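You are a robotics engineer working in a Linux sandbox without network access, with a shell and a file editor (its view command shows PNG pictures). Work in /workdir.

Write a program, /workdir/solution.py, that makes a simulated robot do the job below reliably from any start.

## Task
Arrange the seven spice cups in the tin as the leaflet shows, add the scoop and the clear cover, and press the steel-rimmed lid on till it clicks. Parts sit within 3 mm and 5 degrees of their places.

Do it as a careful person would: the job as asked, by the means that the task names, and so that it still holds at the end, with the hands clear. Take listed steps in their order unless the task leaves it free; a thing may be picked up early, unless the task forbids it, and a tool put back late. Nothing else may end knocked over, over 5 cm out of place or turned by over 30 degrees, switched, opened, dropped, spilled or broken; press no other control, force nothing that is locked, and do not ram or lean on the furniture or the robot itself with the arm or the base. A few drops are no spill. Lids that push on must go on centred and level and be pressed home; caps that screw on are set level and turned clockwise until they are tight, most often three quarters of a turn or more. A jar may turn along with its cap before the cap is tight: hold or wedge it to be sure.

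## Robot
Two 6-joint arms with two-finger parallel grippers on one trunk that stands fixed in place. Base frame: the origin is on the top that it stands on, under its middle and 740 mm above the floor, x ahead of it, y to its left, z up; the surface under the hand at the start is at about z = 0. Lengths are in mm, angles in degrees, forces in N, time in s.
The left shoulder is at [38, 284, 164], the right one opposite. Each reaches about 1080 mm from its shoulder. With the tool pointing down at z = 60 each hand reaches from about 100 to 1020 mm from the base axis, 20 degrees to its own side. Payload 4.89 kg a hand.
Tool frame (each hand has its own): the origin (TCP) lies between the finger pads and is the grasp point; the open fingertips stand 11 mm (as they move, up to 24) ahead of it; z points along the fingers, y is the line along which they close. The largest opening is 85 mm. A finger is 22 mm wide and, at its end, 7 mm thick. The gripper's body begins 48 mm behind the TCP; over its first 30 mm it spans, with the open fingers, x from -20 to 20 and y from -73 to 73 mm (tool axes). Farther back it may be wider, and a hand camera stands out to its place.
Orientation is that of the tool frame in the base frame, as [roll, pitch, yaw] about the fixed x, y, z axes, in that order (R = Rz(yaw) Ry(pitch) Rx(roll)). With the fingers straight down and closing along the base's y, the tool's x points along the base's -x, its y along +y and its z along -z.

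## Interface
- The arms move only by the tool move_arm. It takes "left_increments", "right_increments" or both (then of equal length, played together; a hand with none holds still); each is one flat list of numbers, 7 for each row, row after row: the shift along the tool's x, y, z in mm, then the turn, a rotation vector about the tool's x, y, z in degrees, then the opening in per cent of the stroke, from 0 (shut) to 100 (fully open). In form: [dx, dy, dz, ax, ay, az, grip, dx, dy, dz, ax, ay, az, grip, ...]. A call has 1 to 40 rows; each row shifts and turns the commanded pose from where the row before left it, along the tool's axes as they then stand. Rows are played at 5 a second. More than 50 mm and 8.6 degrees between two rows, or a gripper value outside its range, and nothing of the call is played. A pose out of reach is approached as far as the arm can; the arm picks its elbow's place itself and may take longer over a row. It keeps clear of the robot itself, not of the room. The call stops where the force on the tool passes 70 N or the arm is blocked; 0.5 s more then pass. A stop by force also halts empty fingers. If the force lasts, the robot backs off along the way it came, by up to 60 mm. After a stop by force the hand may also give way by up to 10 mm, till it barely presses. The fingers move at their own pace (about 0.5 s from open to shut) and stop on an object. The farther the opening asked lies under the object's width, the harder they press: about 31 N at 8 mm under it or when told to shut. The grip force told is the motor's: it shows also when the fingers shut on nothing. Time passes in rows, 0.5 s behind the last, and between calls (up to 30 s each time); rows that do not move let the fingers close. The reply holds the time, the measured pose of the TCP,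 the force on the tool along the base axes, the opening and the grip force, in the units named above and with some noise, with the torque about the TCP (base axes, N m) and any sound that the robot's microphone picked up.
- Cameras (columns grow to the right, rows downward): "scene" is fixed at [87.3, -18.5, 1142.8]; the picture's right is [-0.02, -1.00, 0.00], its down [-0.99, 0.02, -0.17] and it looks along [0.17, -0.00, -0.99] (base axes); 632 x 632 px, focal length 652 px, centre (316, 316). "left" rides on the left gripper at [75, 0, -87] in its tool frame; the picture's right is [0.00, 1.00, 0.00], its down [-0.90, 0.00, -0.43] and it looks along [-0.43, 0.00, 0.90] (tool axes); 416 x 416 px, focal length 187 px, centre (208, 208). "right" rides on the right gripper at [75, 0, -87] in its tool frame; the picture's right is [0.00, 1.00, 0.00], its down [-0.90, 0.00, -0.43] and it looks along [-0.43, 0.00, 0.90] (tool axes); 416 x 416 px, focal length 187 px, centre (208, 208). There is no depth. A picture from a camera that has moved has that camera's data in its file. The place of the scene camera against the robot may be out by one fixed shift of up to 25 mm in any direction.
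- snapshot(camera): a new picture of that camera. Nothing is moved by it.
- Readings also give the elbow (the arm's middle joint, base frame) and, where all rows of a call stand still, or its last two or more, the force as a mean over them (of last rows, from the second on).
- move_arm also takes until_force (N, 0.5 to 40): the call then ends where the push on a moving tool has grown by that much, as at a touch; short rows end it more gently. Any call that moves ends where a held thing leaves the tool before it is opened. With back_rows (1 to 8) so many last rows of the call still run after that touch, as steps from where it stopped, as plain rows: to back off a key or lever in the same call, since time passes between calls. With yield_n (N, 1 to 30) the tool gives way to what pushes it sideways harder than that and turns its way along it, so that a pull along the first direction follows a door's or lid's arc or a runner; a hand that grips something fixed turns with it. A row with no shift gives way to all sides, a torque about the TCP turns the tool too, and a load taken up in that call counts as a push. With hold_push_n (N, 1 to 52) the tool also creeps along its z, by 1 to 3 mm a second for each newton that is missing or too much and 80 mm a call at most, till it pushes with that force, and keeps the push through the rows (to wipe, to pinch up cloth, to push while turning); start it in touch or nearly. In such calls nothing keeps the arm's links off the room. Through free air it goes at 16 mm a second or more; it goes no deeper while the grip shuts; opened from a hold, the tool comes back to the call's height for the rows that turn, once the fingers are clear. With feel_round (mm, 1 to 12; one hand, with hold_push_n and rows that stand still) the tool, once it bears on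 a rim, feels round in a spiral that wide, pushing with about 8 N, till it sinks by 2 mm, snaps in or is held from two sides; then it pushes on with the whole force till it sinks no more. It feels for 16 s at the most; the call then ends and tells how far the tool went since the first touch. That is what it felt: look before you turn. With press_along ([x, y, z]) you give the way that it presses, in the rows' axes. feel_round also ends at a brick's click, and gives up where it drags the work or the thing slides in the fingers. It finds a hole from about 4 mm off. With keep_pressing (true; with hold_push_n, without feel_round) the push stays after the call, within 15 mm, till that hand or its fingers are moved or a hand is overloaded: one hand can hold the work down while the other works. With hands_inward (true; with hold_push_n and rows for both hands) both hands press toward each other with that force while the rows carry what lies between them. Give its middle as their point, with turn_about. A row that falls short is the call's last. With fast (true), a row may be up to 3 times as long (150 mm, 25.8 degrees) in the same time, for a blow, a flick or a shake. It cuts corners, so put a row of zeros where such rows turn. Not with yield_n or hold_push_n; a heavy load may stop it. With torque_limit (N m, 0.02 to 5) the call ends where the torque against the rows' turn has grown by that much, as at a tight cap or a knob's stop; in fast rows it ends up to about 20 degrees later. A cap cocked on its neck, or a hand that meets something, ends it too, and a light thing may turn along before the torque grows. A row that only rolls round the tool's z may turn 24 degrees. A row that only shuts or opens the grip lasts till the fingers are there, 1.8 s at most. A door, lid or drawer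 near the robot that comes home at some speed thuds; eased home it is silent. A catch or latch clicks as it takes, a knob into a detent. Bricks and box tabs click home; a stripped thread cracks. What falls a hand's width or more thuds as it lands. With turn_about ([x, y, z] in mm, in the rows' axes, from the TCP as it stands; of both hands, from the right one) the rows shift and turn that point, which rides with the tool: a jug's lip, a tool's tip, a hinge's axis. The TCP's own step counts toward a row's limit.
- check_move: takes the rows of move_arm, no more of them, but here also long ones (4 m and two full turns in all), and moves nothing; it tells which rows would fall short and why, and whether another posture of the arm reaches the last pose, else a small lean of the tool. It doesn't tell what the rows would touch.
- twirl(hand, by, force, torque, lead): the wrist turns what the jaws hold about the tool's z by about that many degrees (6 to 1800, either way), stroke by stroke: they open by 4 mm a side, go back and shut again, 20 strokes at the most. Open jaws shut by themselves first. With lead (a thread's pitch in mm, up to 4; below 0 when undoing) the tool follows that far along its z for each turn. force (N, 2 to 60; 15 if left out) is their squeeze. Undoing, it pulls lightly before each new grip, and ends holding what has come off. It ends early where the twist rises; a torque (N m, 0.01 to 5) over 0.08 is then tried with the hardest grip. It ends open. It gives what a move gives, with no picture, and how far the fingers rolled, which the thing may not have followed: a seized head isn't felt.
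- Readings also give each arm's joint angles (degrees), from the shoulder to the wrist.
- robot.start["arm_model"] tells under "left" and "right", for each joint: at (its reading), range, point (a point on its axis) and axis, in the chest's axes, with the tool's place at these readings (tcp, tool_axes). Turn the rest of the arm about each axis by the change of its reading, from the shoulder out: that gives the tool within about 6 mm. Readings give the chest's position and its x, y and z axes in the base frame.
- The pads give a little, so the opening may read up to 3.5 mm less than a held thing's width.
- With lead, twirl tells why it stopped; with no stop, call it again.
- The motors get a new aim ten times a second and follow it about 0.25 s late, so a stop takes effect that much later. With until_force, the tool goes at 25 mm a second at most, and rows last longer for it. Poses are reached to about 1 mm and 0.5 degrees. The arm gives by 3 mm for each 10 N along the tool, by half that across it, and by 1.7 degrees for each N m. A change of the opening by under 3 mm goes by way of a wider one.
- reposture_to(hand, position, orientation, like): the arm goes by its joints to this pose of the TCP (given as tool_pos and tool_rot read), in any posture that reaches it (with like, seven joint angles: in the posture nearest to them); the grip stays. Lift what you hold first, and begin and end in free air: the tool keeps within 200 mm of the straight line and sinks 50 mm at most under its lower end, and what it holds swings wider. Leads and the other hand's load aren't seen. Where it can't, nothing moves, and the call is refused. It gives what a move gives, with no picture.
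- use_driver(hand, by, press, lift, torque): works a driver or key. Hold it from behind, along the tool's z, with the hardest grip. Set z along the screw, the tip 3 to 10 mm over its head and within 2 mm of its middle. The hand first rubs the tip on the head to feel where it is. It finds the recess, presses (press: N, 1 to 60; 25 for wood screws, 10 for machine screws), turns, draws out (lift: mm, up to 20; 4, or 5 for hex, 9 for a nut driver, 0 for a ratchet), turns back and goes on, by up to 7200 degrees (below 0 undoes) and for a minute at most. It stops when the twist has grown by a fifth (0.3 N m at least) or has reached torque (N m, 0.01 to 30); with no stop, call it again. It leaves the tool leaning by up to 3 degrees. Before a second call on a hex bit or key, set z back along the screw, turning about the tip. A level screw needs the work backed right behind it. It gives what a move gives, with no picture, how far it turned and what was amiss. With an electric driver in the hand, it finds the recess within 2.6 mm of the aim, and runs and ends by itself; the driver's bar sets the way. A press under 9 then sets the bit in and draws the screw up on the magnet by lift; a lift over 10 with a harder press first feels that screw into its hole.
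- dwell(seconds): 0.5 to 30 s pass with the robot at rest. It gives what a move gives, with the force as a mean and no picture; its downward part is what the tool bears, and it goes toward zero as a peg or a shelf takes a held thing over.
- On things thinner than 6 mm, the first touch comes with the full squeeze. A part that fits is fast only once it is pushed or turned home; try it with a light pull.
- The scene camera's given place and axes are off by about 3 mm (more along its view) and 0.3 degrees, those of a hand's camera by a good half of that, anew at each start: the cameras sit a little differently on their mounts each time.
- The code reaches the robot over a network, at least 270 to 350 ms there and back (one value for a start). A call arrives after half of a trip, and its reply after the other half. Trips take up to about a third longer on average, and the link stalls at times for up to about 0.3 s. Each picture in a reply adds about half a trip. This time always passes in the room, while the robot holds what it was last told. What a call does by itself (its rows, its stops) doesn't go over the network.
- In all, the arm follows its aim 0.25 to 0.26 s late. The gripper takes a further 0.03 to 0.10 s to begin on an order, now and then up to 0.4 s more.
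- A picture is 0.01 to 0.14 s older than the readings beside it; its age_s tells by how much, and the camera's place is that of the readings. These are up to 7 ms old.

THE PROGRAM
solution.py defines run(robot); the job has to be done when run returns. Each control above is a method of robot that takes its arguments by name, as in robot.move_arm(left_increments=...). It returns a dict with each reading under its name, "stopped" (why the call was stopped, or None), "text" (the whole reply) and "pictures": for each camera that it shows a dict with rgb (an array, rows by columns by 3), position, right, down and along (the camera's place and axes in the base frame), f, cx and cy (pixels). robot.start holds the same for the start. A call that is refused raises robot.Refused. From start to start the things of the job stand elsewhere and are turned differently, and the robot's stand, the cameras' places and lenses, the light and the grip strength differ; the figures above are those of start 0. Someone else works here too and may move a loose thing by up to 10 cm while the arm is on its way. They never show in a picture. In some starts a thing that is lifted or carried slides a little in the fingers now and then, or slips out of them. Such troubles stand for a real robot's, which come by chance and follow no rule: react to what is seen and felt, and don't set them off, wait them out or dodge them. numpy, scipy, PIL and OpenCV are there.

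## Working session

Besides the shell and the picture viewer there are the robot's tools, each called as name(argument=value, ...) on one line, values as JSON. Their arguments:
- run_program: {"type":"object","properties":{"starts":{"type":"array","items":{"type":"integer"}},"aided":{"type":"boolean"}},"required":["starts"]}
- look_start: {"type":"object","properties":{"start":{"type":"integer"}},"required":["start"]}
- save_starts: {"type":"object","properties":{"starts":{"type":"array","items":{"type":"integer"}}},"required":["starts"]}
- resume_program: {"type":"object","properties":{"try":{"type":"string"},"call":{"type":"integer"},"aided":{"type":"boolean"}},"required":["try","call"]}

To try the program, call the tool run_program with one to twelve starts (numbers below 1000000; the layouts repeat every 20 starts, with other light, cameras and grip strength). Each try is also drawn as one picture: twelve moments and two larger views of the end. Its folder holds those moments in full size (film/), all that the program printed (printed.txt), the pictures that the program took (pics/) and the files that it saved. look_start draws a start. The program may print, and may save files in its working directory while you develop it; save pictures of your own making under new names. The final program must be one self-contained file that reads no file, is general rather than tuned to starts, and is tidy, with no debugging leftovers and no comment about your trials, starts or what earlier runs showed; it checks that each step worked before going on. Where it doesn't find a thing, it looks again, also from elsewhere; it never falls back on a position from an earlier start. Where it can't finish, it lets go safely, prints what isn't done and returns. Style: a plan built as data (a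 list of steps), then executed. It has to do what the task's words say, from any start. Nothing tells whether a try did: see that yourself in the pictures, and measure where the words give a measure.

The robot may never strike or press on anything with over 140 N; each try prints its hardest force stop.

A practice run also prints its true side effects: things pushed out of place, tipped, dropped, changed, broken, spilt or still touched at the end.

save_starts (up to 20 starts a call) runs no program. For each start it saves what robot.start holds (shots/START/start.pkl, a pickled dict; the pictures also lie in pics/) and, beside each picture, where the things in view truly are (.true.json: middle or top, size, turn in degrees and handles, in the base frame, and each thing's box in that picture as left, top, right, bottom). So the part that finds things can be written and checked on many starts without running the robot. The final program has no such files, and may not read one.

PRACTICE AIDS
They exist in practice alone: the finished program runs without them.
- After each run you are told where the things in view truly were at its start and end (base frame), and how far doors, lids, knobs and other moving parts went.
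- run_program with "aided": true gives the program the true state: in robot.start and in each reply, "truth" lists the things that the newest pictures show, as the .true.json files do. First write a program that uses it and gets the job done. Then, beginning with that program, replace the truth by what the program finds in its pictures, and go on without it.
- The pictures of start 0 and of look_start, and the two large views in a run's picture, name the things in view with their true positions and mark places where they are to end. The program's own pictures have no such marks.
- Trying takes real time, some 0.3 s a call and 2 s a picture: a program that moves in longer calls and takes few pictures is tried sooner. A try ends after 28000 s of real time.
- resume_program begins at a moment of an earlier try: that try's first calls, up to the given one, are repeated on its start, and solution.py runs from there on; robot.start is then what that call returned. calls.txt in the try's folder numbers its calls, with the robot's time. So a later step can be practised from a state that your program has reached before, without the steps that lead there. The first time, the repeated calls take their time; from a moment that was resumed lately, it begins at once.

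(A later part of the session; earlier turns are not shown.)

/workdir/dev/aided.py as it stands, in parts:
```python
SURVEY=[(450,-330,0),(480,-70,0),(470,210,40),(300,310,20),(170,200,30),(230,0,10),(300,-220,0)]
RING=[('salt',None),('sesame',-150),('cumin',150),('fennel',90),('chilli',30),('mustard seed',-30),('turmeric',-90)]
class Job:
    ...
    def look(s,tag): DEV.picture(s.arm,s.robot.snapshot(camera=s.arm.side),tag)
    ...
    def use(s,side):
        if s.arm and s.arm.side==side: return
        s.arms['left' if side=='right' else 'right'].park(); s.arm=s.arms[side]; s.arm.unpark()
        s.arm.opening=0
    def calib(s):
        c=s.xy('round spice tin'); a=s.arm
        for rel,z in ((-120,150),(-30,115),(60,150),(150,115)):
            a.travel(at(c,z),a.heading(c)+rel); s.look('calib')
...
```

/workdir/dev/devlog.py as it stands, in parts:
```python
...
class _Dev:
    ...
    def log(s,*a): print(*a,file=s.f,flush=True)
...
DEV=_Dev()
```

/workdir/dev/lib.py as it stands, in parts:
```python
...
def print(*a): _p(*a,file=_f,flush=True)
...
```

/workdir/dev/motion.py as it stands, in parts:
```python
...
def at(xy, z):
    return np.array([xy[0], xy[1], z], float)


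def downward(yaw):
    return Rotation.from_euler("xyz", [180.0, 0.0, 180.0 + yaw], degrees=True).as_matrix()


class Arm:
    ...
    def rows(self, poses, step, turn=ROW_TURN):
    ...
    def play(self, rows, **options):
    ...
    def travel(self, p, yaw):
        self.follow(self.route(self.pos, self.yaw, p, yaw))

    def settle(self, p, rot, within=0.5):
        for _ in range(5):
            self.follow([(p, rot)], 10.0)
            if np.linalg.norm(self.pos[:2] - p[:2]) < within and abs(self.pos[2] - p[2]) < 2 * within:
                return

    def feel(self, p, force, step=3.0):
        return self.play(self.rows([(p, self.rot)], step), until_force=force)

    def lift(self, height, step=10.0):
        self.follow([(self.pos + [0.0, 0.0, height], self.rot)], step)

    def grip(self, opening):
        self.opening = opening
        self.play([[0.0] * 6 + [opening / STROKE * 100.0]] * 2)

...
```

```bash
cd /workdir && ls -la . dev runs && cat dev/motion.py
```

```text
.:
total 44
drwxr-xr-x  7 agent agent  4096 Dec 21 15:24 .
drwxr-xr-x 22 root  root   4096 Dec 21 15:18 ..
drwxr-xr-x  2 agent agent  4096 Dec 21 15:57 dev
drwxr-xr-x  2 agent agent  4096 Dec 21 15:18 pics
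drwxr-xr-x 13 agent agent  4096 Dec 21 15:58 runs
drwxr-xr-x 22 agent agent  4096 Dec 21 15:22 shots
-rw-r--r--  1 agent agent 12434 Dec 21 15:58 solution.py
drwxr-xr-x  3 agent agent  4096 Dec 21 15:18 start0

dev:
total 22256
drwxr-xr-x 2 agent agent    4096 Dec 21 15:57 .
drwxr-xr-x 7 agent agent    4096 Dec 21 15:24 ..
-rw-r--r-- 1 agent agent    5668 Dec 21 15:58 aided.py
-rw-r--r-- 1 agent agent    1372 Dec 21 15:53 devlog.py
-rw-r--r-- 1 agent agent 5314769 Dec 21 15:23 leaf.png
-rw-r--r-- 1 agent agent    1003 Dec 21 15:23 leaf.py
-rw-r--r-- 1 agent agent     771 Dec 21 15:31 leaf2.py
-rw-r--r-- 1 agent agent    3539 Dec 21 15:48 lib.py
-rw-r--r-- 1 agent agent 2509226 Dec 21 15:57 m.png
-rw-r--r-- 1 agent agent 2880909 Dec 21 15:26 m2.png
-rw-r--r-- 1 agent agent     667 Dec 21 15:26 mont.py
-rw-r--r-- 1 agent agent    5394 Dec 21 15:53 motion.py
-rw-r--r-- 1 agent agent     655 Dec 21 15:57 pics.py
-rw-r--r-- 1 agent agent    1240 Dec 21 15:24 probe1.py
-rw-r--r-- 1 agent agent    1504 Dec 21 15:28 probe2.py
-rw-r--r-- 1 agent agent    1438 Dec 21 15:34 probe3.py
-rw-r--r-- 1 agent agent     650 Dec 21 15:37 probe4.py
-rw-r--r-- 1 agent agent     662 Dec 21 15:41 probe5.py
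-rw-r--r-- 1 agent agent     626 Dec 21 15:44 probe6.py
-rw-r--r-- 1 agent agent     745 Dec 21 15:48 probe7.py
-rw-r--r-- 1 agent agent     645 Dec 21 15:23 sheet.py
-rw-r--r-- 1 agent agent 3576945 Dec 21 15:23 sheet0.png
-rw-r--r-- 1 agent agent 3580087 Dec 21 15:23 sheet12.png
-rw-r--r-- 1 agent agent 1168326 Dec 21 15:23 sheet18.png
-rw-r--r-- 1 agent agent 3655368 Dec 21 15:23 sheet6.png
-rw-r--r-- 1 agent agent     508 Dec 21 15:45 short.py

runs:
total 52
drwxr-xr-x 13 agent agent 4096 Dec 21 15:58 .
drwxr-xr-x  7 agent agent 4096 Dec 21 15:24 ..
drwxr-xr-x  3 agent agent 4096 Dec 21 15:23 002_start1
drwxr-xr-x  4 agent agent 4096 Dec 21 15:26 003_start0
drwxr-xr-x  4 agent agent 4096 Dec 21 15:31 004_start0
drwxr-xr-x  4 agent agent 4096 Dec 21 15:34 005_start0
drwxr-xr-x  4 agent agent 4096 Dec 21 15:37 006_start0
drwxr-xr-x  4 agent agent 4096 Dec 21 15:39 007_start0
drwxr-xr-x  4 agent agent 4096 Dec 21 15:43 008_start0
drwxr-xr-x  4 agent agent 4096 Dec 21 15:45 009_start0
drwxr-xr-x  4 agent agent 4096 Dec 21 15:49 010_start0
drwxr-xr-x  4 agent agent 4096 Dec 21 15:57 011_start0
drwxr-xr-x  4 agent agent 4096 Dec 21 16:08 012_start0
import numpy as np
from scipy.spatial.transform import Rotation

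STROKE = 85.0
TIP = 24.0
WRIST_OFFSET = 127.5
ROW_SHIFT, ROW_TURN, MAX_ROWS = 45.0, 8.0, 40
TRAVEL_Z = 160.0


class Setback(Exception):
    pass


def wrap(angle):
    return (angle + 180.0) % 360.0 - 180.0


def unit(angle):
    return np.array([np.cos(np.radians(angle)), np.sin(np.radians(angle))])


def bearing(v):
    return float(np.degrees(np.arctan2(v[1], v[0])))


def at(xy, z):
    return np.array([xy[0], xy[1], z], float)


def downward(yaw):
    return Rotation.from_euler("xyz", [180.0, 0.0, 180.0 + yaw], degrees=True).as_matrix()


class Arm:
    def __init__(self, robot, side):
        self.robot, self.side = robot, side
        self.sign = 1.0 if side == "left" else -1.0
        self.base = np.array(robot.start["arm_model"][side]["point"][0][:2]) + robot.start["chest position"][:2]
        self.reply = robot.start
        self.opening = min(STROKE, self.reading("width"))
        self.parked = False

    def reading(self, name):
        return self.reply[f"{self.side}_{name}"]

    @property
    def pos(self):
        return np.array(self.reading("tool_pos"))

    @property
    def rot(self):
        return Rotation.from_euler("xyz", self.reading("tool_rot"), degrees=True).as_matrix()

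    @property
    def yaw(self):
        return bearing(-self.rot[:, 0])

    def heading(self, p):
        v = p[:2] - self.base
        return bearing(v) + self.sign * np.degrees(np.arcsin(min(1.0, WRIST_OFFSET / np.hypot(*v))))

    def swing(self, start, start_yaw, end, end_yaw, pieces=6):
        def polar(p, yaw):
            v = p[:2] - self.base
            return np.array([bearing(v), np.hypot(*v), p[2], wrap(yaw - self.heading(p))])
        poses = []
        for angle, radius, z, twist in np.linspace(polar(start, start_yaw), polar(end, end_yaw), pieces + 1)[1:]:
            p = at(self.base + radius * unit(angle), z)
            poses.append((p, downward(self.heading(p) + twist)))
        return poses

    def route(self, start, start_yaw, end, end_yaw):
        up, over = (at(p, max(p[2], TRAVEL_Z)) for p in (start, end))
        return [(up, downward(start_yaw))] + self.swing(up, start_yaw, over, end_yaw) + [(end, downward(end_yaw))]

    def rows(self, poses, step, turn=ROW_TURN):
        rows, p, r = [], self.pos, self.rot
        for goal, goal_rot in poses:
            spin = Rotation.from_matrix(r.T @ goal_rot).as_rotvec(degrees=True)
            count = int(np.ceil(max(np.linalg.norm(goal - p) / step, np.linalg.norm(spin) / turn, 1e-6)))
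            for _ in range(count):
                rows.append([*(r.T @ (goal - p) / count), *(spin / count), self.opening / STROKE * 100.0])
                r = r @ Rotation.from_rotvec(spin / count, degrees=True).as_matrix()
            p = goal
        return rows

    def play(self, rows, **options):
        for first in range(0, len(rows), MAX_ROWS):
            flat = [float(v) for row in rows[first:first + MAX_ROWS] for v in row]
            self.reply = self.robot.move_arm(**{f"{self.side}_increments": flat}, **options)
            DEV.moved(self, rows, options)
            if self.reply["stopped"]:
                return False
        return True

    def can_follow(self, poses):
        flat = [float(v) for row in self.rows(poses, 1000.0, 120.0) for v in row]
        return "fall short" not in self.robot.check_move(**{f"{self.side}_increments": flat})["text"]

    def follow(self, poses, step=ROW_SHIFT):
        if not self.play(self.rows(poses, step)) or np.linalg.norm(self.pos - poses[-1][0]) > 12.0:
            raise Setback(f"the {self.side} hand stopped on its way")

    def travel(self, p, yaw):
        self.follow(self.route(self.pos, self.yaw, p, yaw))

    def settle(self, p, rot, within=0.5):
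        for _ in range(5):
            self.follow([(p, rot)], 10.0)
            if np.linalg.norm(self.pos[:2] - p[:2]) < within and abs(self.pos[2] - p[2]) < 2 * within:
                return

    def feel(self, p, force, step=3.0):
        return self.play(self.rows([(p, self.rot)], step), until_force=force)

    def lift(self, height, step=10.0):
        self.follow([(self.pos + [0.0, 0.0, height], self.rot)], step)

    def grip(self, opening):
        self.opening = opening
        self.play([[0.0] * 6 + [opening / STROKE * 100.0]] * 2)

    def park(self):
        if not self.parked:
            up = self.pos + [0.0, 0.0, 50.0]
            angle = bearing(up[:2] - self.base)
            stops = [up, at(self.base + 450.0 * unit(angle), 480.0), at(self.base + 300.0 * unit(angle), 690.0),
                     at(self.base + 300.0 * unit(-self.sign * 115.0), 690.0)]
            yaws = [self.yaw] + [self.heading(p) for p in stops[1:]]
            poses = [(up, self.rot)]
            for k in range(3):
                poses += self.swing(stops[k], yaws[k], stops[k + 1], yaws[k + 1])
            self.follow(poses)
            self.parked = True

    def unpark(self):
        if self.parked:
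            stops = [self.pos, at(self.base + 300.0 * unit(-self.sign * 45.0), 690.0),
                     at(self.base + 450.0 * unit(-self.sign * 45.0), 300.0)]
            yaws = [self.yaw] + [self.heading(p) for p in stops[1:]]
            self.follow(self.swing(stops[0], yaws[0], stops[1], yaws[1]) + self.swing(stops[1], yaws[1], stops[2], yaws[2]))
            self.parked = False
```

```bash
cd /workdir && cat dev/devlog.py dev/aided.py dev/pics.py dev/mont.py
```

```text
import pickle as _pk, numpy as _np
_np.set_printoptions(suppress=True,precision=1,linewidth=200)
class _Dev:
    def __init__(s): s.f=open('log.txt','w'); s.pf=open('pics.pk','wb'); s.truth={}; s.n=0; s.calls=0
    def log(s,*a): print(*a,file=s.f,flush=True)
    def moved(s,arm,rows,opt):
        r=arm.reply; ex=[f'{k}={r[k]}' for k in r if k not in arm.robot.start and 'joints allow' not in k and 'stop' not in k and ('mean' not in k or k.startswith(arm.side))]
        s.log('  m',r['clock'],arm.side[0],len(rows),opt or '',arm.pos,round(arm.yaw,1),'w',arm.reading('width'),arm.reading('grip_force'),'F',arm.reading('ft_force'),(r['stopped'] or '')[:130].replace('the force on the tool changed by as much as was asked; the commanded pose now lies on the row','TOUCH'),*ex)
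    def picture(s,arm,r,tag):
        p=dict(r['pictures'][arm.side]); p.update(tag=tag,side=arm.side,pos=arm.pos,rot=arm.rot,width=arm.reading('width'),clock=arm.reply['clock'],truth={t['name']:t for t in r.get('truth',[])})
        for n,t in p['truth'].items():
            o=s.truth.get(n)
            if o and 'cloth' not in n and (_np.abs(_np.subtract(o['centre'],t['centre'])).max()>0.5 or o.get('tilt')!=t.get('tilt')): s.log('    T',n,t['centre'],t.get('yaw'),t.get('tilt'))
        s.truth.update(p['truth']); _pk.dump(p,s.pf); s.pf.flush(); s.log('  pic',s.n,tag); s.n+=1
DEV=_Dev()
SURVEY=[(450,-330,0),(480,-70,0),(470,210,40),(300,310,20),(170,200,30),(230,0,10),(300,-220,0)]
RING=[('salt',None),('sesame',-150),('cumin',150),('fennel',90),('chilli',30),('mustard seed',-30),('turmeric',-90)]
class Job:
    def __init__(s,robot):
        s.robot=robot; s.arms={k:Arm(robot,k) for k in('left','right')}; s.arm=None
        DEV.truth.update({t['name']:t for t in robot.start['truth']})
    def look(s,tag): DEV.picture(s.arm,s.robot.snapshot(camera=s.arm.side),tag)
    def xy(s,n): return np.array(DEV.truth[n]['centre'][:2])
    def top(s,n): return DEV.truth[n]['foot_top_z'][1]
    def use(s,side):
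        if s.arm and s.arm.side==side: return
        s.arms['left' if side=='right' else 'right'].park(); s.arm=s.arms[side]; s.arm.unpark()
        s.arm.opening=0
    def calib(s):
        c=s.xy('round spice tin'); a=s.arm
        for rel,z in ((-120,150),(-30,115),(60,150),(150,115)):
            a.travel(at(c,z),a.heading(c)+rel); s.look('calib')
    def side_for(s,*pts):
        def cost(a):
            d=[np.linalg.norm(p-a.base) for p in pts]
            return sum(max(0,x-800)*3+max(0,300-x)*2 for x in d)+(0 if a is s.arm else 40)
        return min(s.arms.values(),key=cost).side
    def choose(s,opts):
        a=s.arm
        for cost,p,yaw,q,qyaw,extra in sorted(opts,key=lambda o:o[0])[:15]:
            if a.can_follow(a.route(a.pos,a.yaw,p,yaw)+a.route(p,yaw,q,qyaw)): return p,yaw,q,qyaw,extra
        raise Setback('no way')
    def yawcost(s,p,yaw):
        return max(0,abs(wrap(yaw-s.arm.heading(p)))-120)*2+max(0,p[0]+100*unit(yaw+180)[0]-500)*3+abs(wrap(yaw-s.arm.heading(p)))*.05
    def cup(s,name,slot):
        n=name+' cup'; TIN='round spice tin'; goal=lambda: s.xy(TIN)+(0 if slot is None else 60*unit(slot))
        s.use(s.side_for(s.xy(n),goal())); a=s.arm
        dirs=range(0,360,45) if slot is None else (slot-75,slot+75) if name=='turmeric' else (slot-100,)
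        opts=[]
        for u in dirs:
          for sd in (1,-1):
            qyaw=u+90*sd; q=at(goal()+26*unit(u),60)
            for v in range(0,360,30):
                yaw=v+90*sd; p=at(s.xy(n)+26*unit(v),s.top(n)+14); f=s.xy(n)+45*unit(v)
                gap=min(np.linalg.norm(f-s.xy(k))-DEV.truth[k]['size'][0]/2 for k in DEV.truth if k!=n and ('cup' in k or k==TIN))
                opts.append((s.yawcost(p,yaw)+s.yawcost(q,qyaw)+max(0,35-gap)*5,p,yaw,q,qyaw,(u,v)))
        p,yaw,q,qyaw,(u,v)=s.choose(opts); a.opening=20
        c=s.xy(n); a.travel(at(p,125),yaw); s.look('find '+n)
        if np.linalg.norm(c-s.xy(n))>3: return s.cup(name,slot)
        a.settle(at(s.xy(n)+26*unit(v),s.top(n)+34),downward(yaw),1); s.look('over '+n)
        if np.linalg.norm(c-s.xy(n))>3: return s.cup(name,slot)
        a.feel(at(s.xy(n)+26*unit(v),s.top(n)+14),4); a.grip(0); a.lift(60); s.look('held '+n)
        a.travel(at(q,135),qyaw); s.look('bring '+n)
        q=at(goal()+26*unit(u),107); a.settle(q,downward(qyaw)); s.look('enter '+n)
        a.feel(at(q,62.5),4); a.settle(at(q,62),downward(qyaw)); a.feel(at(q,55),3,1); a.grip(9); a.lift(25,4); a.lift(40); s.look('placed '+n)
        DEV.log('RESULT',n,s.xy(n)-goal(),DEV.truth[n]['tilt'],DEV.truth[n]['foot_top_z'])
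    def scoop(s):
        n='spice scoop'; TIN='round spice tin'
        s.use(s.side_for(s.xy(n),s.xy(TIN))); a=s.arm; h=DEV.truth[n]['yaw']; opts=[]
        for flip in (0,180):
            p=at(s.xy(n)+11*unit(h),s.top(n)+19.5); q=at(s.xy(TIN)+10*unit(-90),64)
            opts.append((s.yawcost(p,h+flip)+s.yawcost(q,flip-90)+flip*.2,p,h+flip,q,flip-90,flip))
        p,yaw,q,qyaw,flip=s.choose(opts); a.opening=20
        c=s.xy(n); a.travel(at(p,110),yaw); s.look('find '+n)
        if np.linalg.norm(c-s.xy(n))>3: return s.scoop()
        a.settle(at(s.xy(n)+11*unit(h),s.top(n)+40),downward(yaw),.6); s.look('over '+n)
        if np.linalg.norm(c-s.xy(n))>3: return s.scoop()
        a.feel(at(s.xy(n)+11*unit(h),s.top(n)+19.5),4); a.grip(0); a.lift(70); s.look('held '+n)
        a.travel(at(q,125),qyaw); s.look('bring '+n)
        q=at(s.xy(TIN)+10*unit(-90),86); a.settle(q,downward(qyaw)); s.look('enter '+n)
        a.feel(at(q,58),2.5,1.5); a.grip(11.5); a.lift(15,3); a.lift(20); s.look('placed '+n); a.lift(25); s.look('placed '+n)
        DEV.log('RESULT',n,s.xy(n)-s.xy(TIN),DEV.truth[n])
    def knob(s,n,zhover,zend):
        TIN='round spice tin'; s.use(s.side_for(s.xy(n),s.xy(TIN))); a=s.arm
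        p=at(s.xy(n),s.top(n)+10); q=at(s.xy(TIN),zend)
        p,yaw,q,qyaw,_=s.choose([(s.yawcost(p,y)+s.yawcost(q,y),p,y,q,y,0) for y in range(0,360,30)]); a.opening=45
        c=s.xy(n); a.travel(at(p,140),yaw); s.look('find '+n)
        if np.linalg.norm(c-s.xy(n))>3: return s.knob(n,zhover,zend)
        a.settle(at(s.xy(n),s.top(n)+34),downward(yaw),.6); s.look('over '+n)
        if np.linalg.norm(c-s.xy(n))>3: return s.knob(n,zhover,zend)
        a.feel(at(s.xy(n),s.top(n)+10),4); a.grip(0); a.lift(60); s.look('held '+n)
        a.travel(at(q,150),qyaw); s.look('bring '+n)
        q=at(s.xy(TIN),zhover); a.settle(q,downward(qyaw)); s.look('enter '+n)
        a.feel(at(q,zend),4,2); s.look('set '+n)
def run(robot):
    j=Job(robot); j.use('right'); a=j.arm
    for x,y,yaw in SURVEY: a.travel(at((x,y),260),yaw); j.look('survey')
    j.calib()
    for n,slot in RING: j.cup(n,slot)
    j.scoop()
    j.knob('clear inner cover',108,70); a=j.arm; a.grip(35); a.lift(60); j.look('placed cover')
    j.knob('steel-rimmed lid',128,95); a=j.arm
    for f in (10,20,30,40,50):
        a.play([[0]*7]*8,hold_push_n=f); DEV.log(a.reply['text'][-200:].split('chest axes')[-1]); j.look('press')
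    a.grip(45); a.lift(60); j.look('placed lid')
import pickle,glob,sys,numpy as np,cv2
sys.path.insert(0,'/workdir/dev')
from mont import mont
def load(run):
    if isinstance(run,int) or str(run).isdigit(): run=glob.glob(f'/workdir/runs/{int(run):03d}_*')[0]
    out=[]
    with open(run+'/pics.pk','rb') as f:
        while True:
            try: out.append(pickle.load(f))
            except Exception: return out
if __name__=='__main__':
    P=load(sys.argv[1]); idx=eval(sys.argv[2]); h=int(sys.argv[5]) if len(sys.argv)>5 else 416
    mont([cv2.putText(P[i]['rgb'][:h].copy(),f"{i} {P[i]['tag']}",(3,12),0,.45,(255,255,0),1) for i in idx],int(sys.argv[3]),'/workdir/dev/m.png',float(sys.argv[4]))
import sys,pickle,numpy as np,cv2
def mont(ims,cols,out,scale=1):
    ims=[cv2.resize(i,None,fx=scale,fy=scale,interpolation=cv2.INTER_CUBIC) for i in ims]
    h=max(i.shape[0] for i in ims); w=max(i.shape[1] for i in ims)
    ims=[cv2.copyMakeBorder(i,0,h-i.shape[0],0,w-i.shape[1],cv2.BORDER_CONSTANT) for i in ims]
    while len(ims)%cols: ims.append(np.zeros_like(ims[0]))
    cv2.imwrite(out,np.vstack([np.hstack(ims[k:k+cols]) for k in range(0,len(ims),cols)])[...,::-1])
if __name__=='__main__':
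    P=pickle.load(open(sys.argv[1]+'/pics.pkl','rb')); idx=eval(sys.argv[2]); 
    mont([P[i]['rgb'] for i in idx],int(sys.argv[3]),'dev/m.png',float(sys.argv[4]))
```

```bash
cd /workdir && python3 dev/pics.py 12 "list(range(0,20))" 5 0.9 && tail -40 runs/012_start0/log.txt | cut -c1-260
```

```text
  pic 74 set steel-rimmed lid
  m 433.1 r 8 {'hold_push_n': 10} [337.3 -89.5 109.2] 0.1 w 27.3 30.8 F [-1.3, -4.9, 8.8]  right_mean force=[-1.57, -4.46, 7.91]
: [[1.0, 0.0, 0.0001], [0.0, 1.0, 0.0], [-0.0001, 0.0, 1.0]]
    T turmeric cup [337.0, -149.0, 25.0] 149.0 0
    T steel-rimmed lid [337.0, -89.0, 80.0] 87.0 0
  pic 75 press
  m 436.1 r 8 {'hold_push_n': 20} [337.5 -89.7 108.1] 0.2 w 27.3 30.6 F [-4.5, -6.8, 19.5]  right_mean force=[-3.89, -5.57, 17.21] heard=snap
: [[1.0, 0.0, 0.0002], [0.0, 1.0, -0.0001], [-0.0002, 0.0001, 1.0]]
heard: snap
    T salt cup [338.0, -90.0, 25.0] 111.0 0
    T mustard seed cup [389.0, -119.0, 25.0] -10.0 0
    T chilli cup [388.0, -59.0, 25.0] 50.0 0
    T fennel cup [335.0, -29.0, 25.0] 56.0 0
    T cumin cup [284.0, -61.0, 25.0] -9.0 0
    T sesame cup [285.0, -119.0, 25.0] 52.0 0
    T spice scoop [340.0, -90.0, 36.0] -88.0 0
    T steel-rimmed lid [337.0, -90.0, 79.0] 87.0 0
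  pic 76 press
  m 439.0 r 8 {'hold_push_n': 30} [338.3 -89.4 102.6] 0.2 w 28.1 30.8 F [-2.7, -7.3, 24.0]  right_mean force=[-3.6, -7.87, 23.7]
: [[1.0, 0.0, 0.0003], [0.0, 1.0, -0.0001], [-0.0003, 0.0001, 1.0]]
    T round spice tin [337.0, -89.0, 36.0] -2.0 0
    T mustard seed cup [389.0, -118.0, 25.0] -10.0 0
    T spice scoop [340.0, -89.0, 36.0] -88.0 0
    T clear inner cover [337.0, -90.0, 56.0] 87.0 0
    T steel-rimmed lid [337.0, -89.0, 79.0] 87.0 0
  pic 77 press
  m 442.0 r 8 {'hold_push_n': 40} [338.7 -89.3  99.5] 0.2 w 27.6 30.8 F [-6.4, -6.5, 38.4]  right_mean force=[-5.08, -5.88, 35.73]
: [[1.0, 0.0, 0.0004], [0.0, 1.0, -0.0001], [-0.0004, 0.0001, 1.0]]
    T sesame cup [286.0, -119.0, 25.0] 52.0 0
    T clear inner cover [337.0, -89.0, 56.0] 87.0 0
  pic 78 press
  m 444.9 r 8 {'hold_push_n': 50} [338.8 -89.1  99.5] 0.2 w 28.0 31.3 F [-5.2, -7.9, 49.5]  right_mean force=[-4.78, -7.61, 47.63]
: [[1.0, 0.0, 0.0006], [0.0, 1.0, -0.0001], [-0.0006, 0.0001, 1.0]]
    T salt cup [338.0, -89.0, 25.0] 111.0 0
    T turmeric cup [337.0, -148.0, 25.0] 149.0 0
    T chilli cup [388.0, -58.0, 25.0] 50.0 0
    T fennel cup [336.0, -29.0, 25.0] 56.0 0
  pic 79 press
  m 448.2 r 2  [339.4 -88.8  99.7] 0.2 w 44.6 0.1 F [-0.3, 0.1, -0.2]  right_mean force=[0.2, -0.12, 0.07]
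  m 450.2 r 6  [337.2 -88.9 141.3] 0.2 w 44.6 0.0 F [0.7, 0.0, 0.4] 
```

View /workdir/dev/m.png

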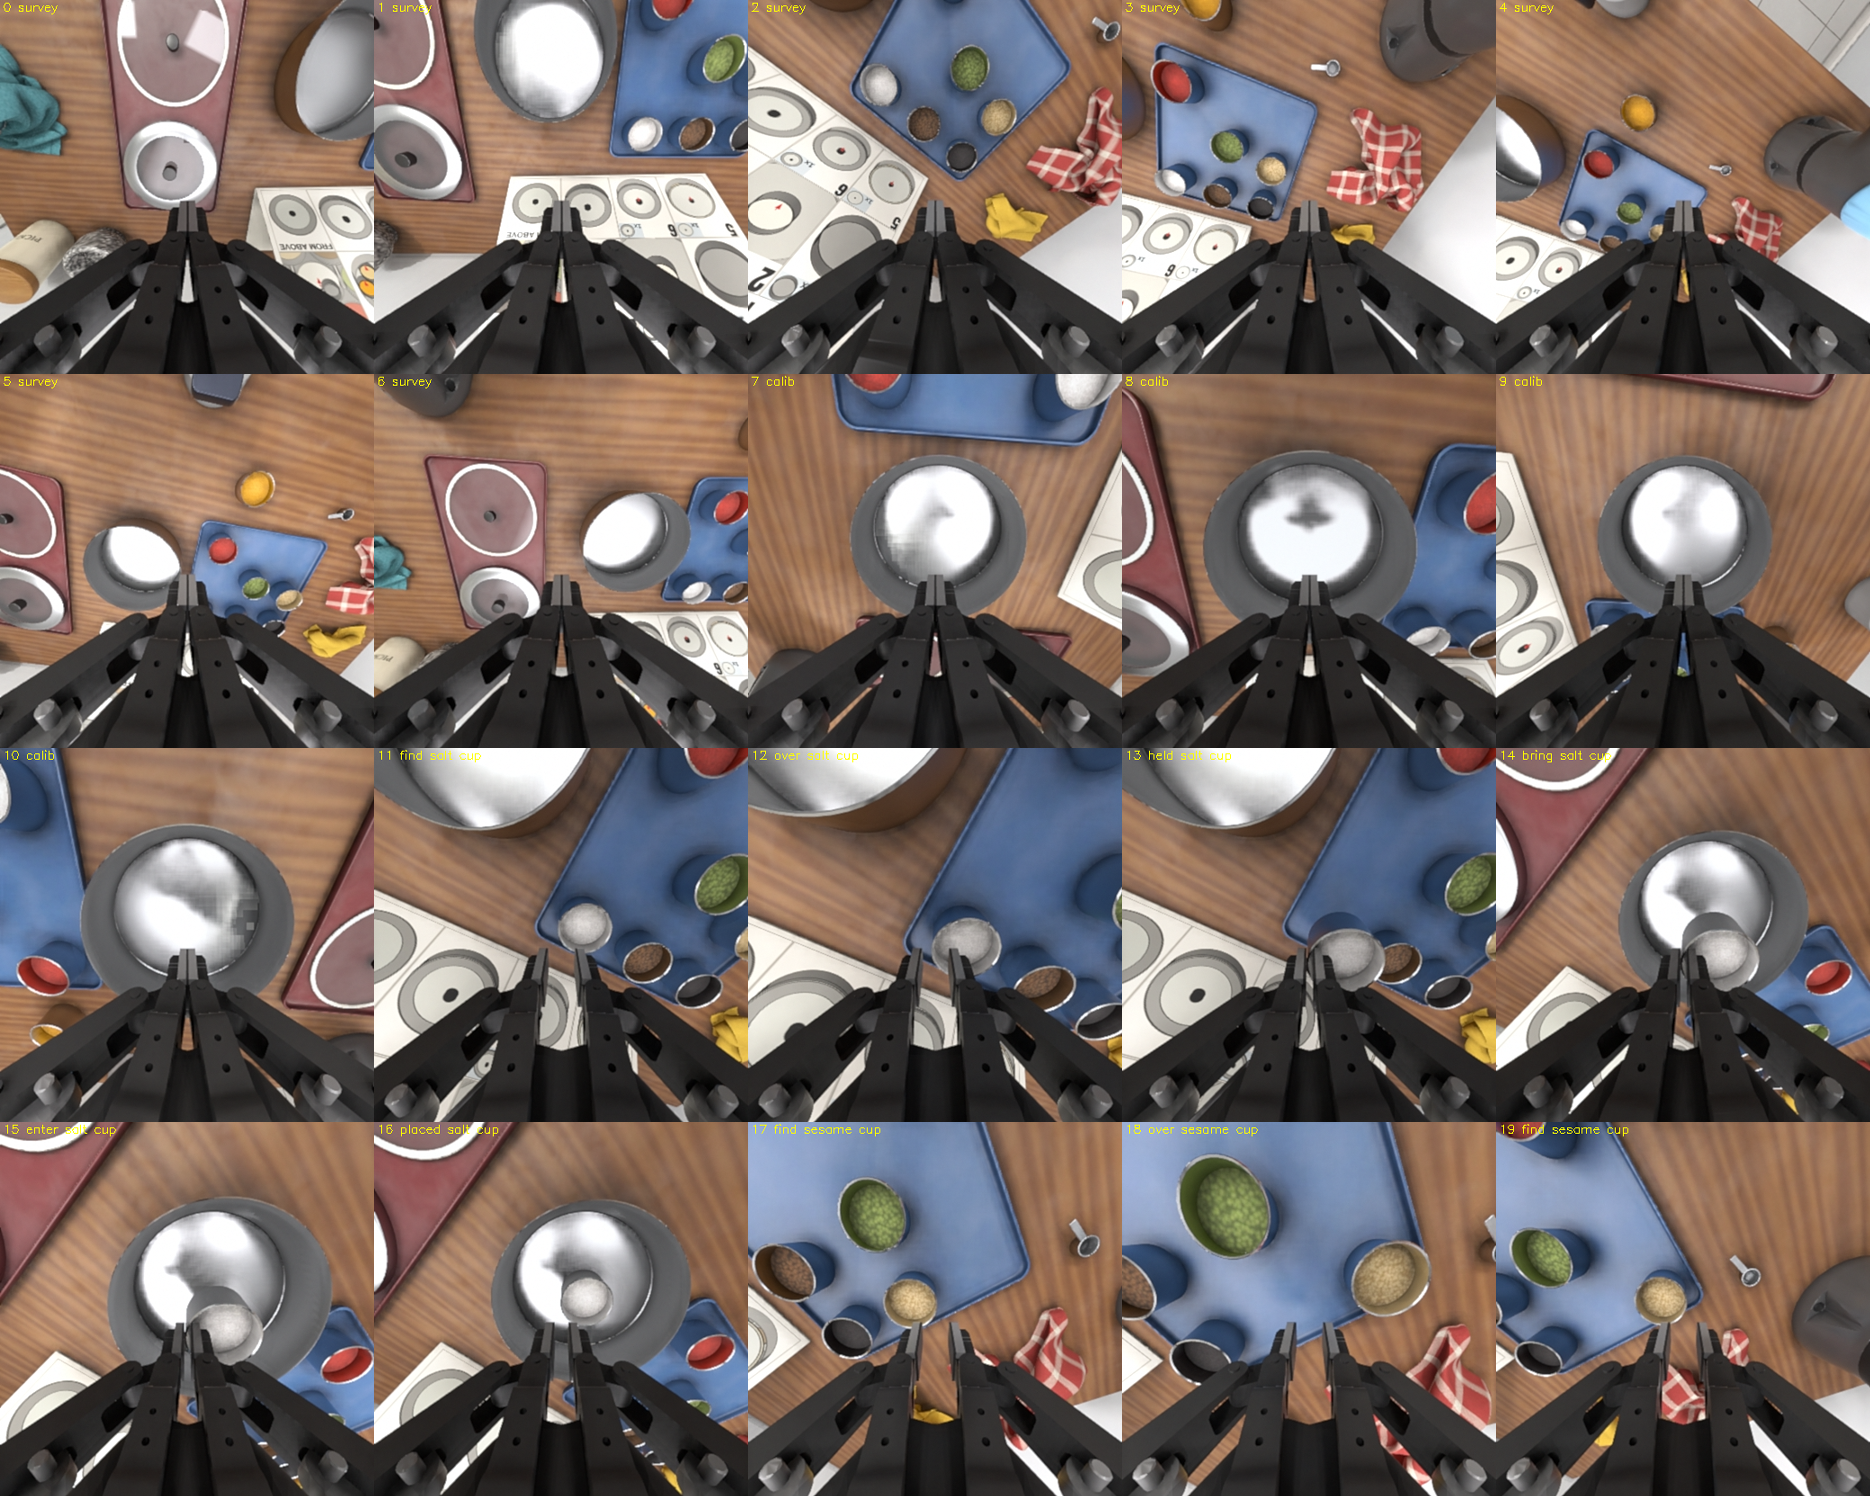

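```bash
cd /workdir && python3 - <<'E'
s=open('dev/aided.py').read()
i=s.index("def run(robot):")
s=s[:i]+'''def attempt(j,f,*a):
    for k in range(3):
        try: return f(*a)
        except Setback as e:
            DEV.log('SETBACK',f.__name__,a,e); print('SETBACK',f.__name__,a,e); j.look('setback'); j.arm.opening=max(j.arm.opening,20)
            j.arm.play(j.arm.rows([(at(j.arm.pos,200),j.arm.rot)],20)); j.look('setback')
def run(robot):
    j=Job(robot); j.use('right'); a=j.arm
    for x,y,yaw in SURVEY: a.travel(at((x,y),260),yaw); j.look('survey')
    j.calib()
    for n,slot in RING: attempt(j,j.cup,n,slot)
    attempt(j,j.scoop)
    attempt(j,j.knob,'clear inner cover',108,70); a=j.arm; a.grip(35); a.lift(60); j.look('placed cover')
    attempt(j,j.knob,'steel-rimmed lid',128,95); a=j.arm
    for f in (12,17,22,28):
        a.play([[0]*7]*6,hold_push_n=f); j.look('press')
        if a.reply.get('heard'): print('snap at',f); break
    a.grip(45)
    for k in range(2): a.play(a.rows([(at(a.pos,170),a.rot)],10))
    j.look('placed lid')
'''
s=s.replace("a.feel(at(q,58),2.5,1.5);","a.feel(at(q,69),2.5,3); a.settle(at(q,68),downward(qyaw),.4); j=s.look('low '+n); a.feel(at(q,58),2.5,1.5);")
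open('dev/aided.py','w').write(s)
E
cat dev/devlog.py dev/motion.py dev/aided.py > solution.py
```

```text
(no output)
```

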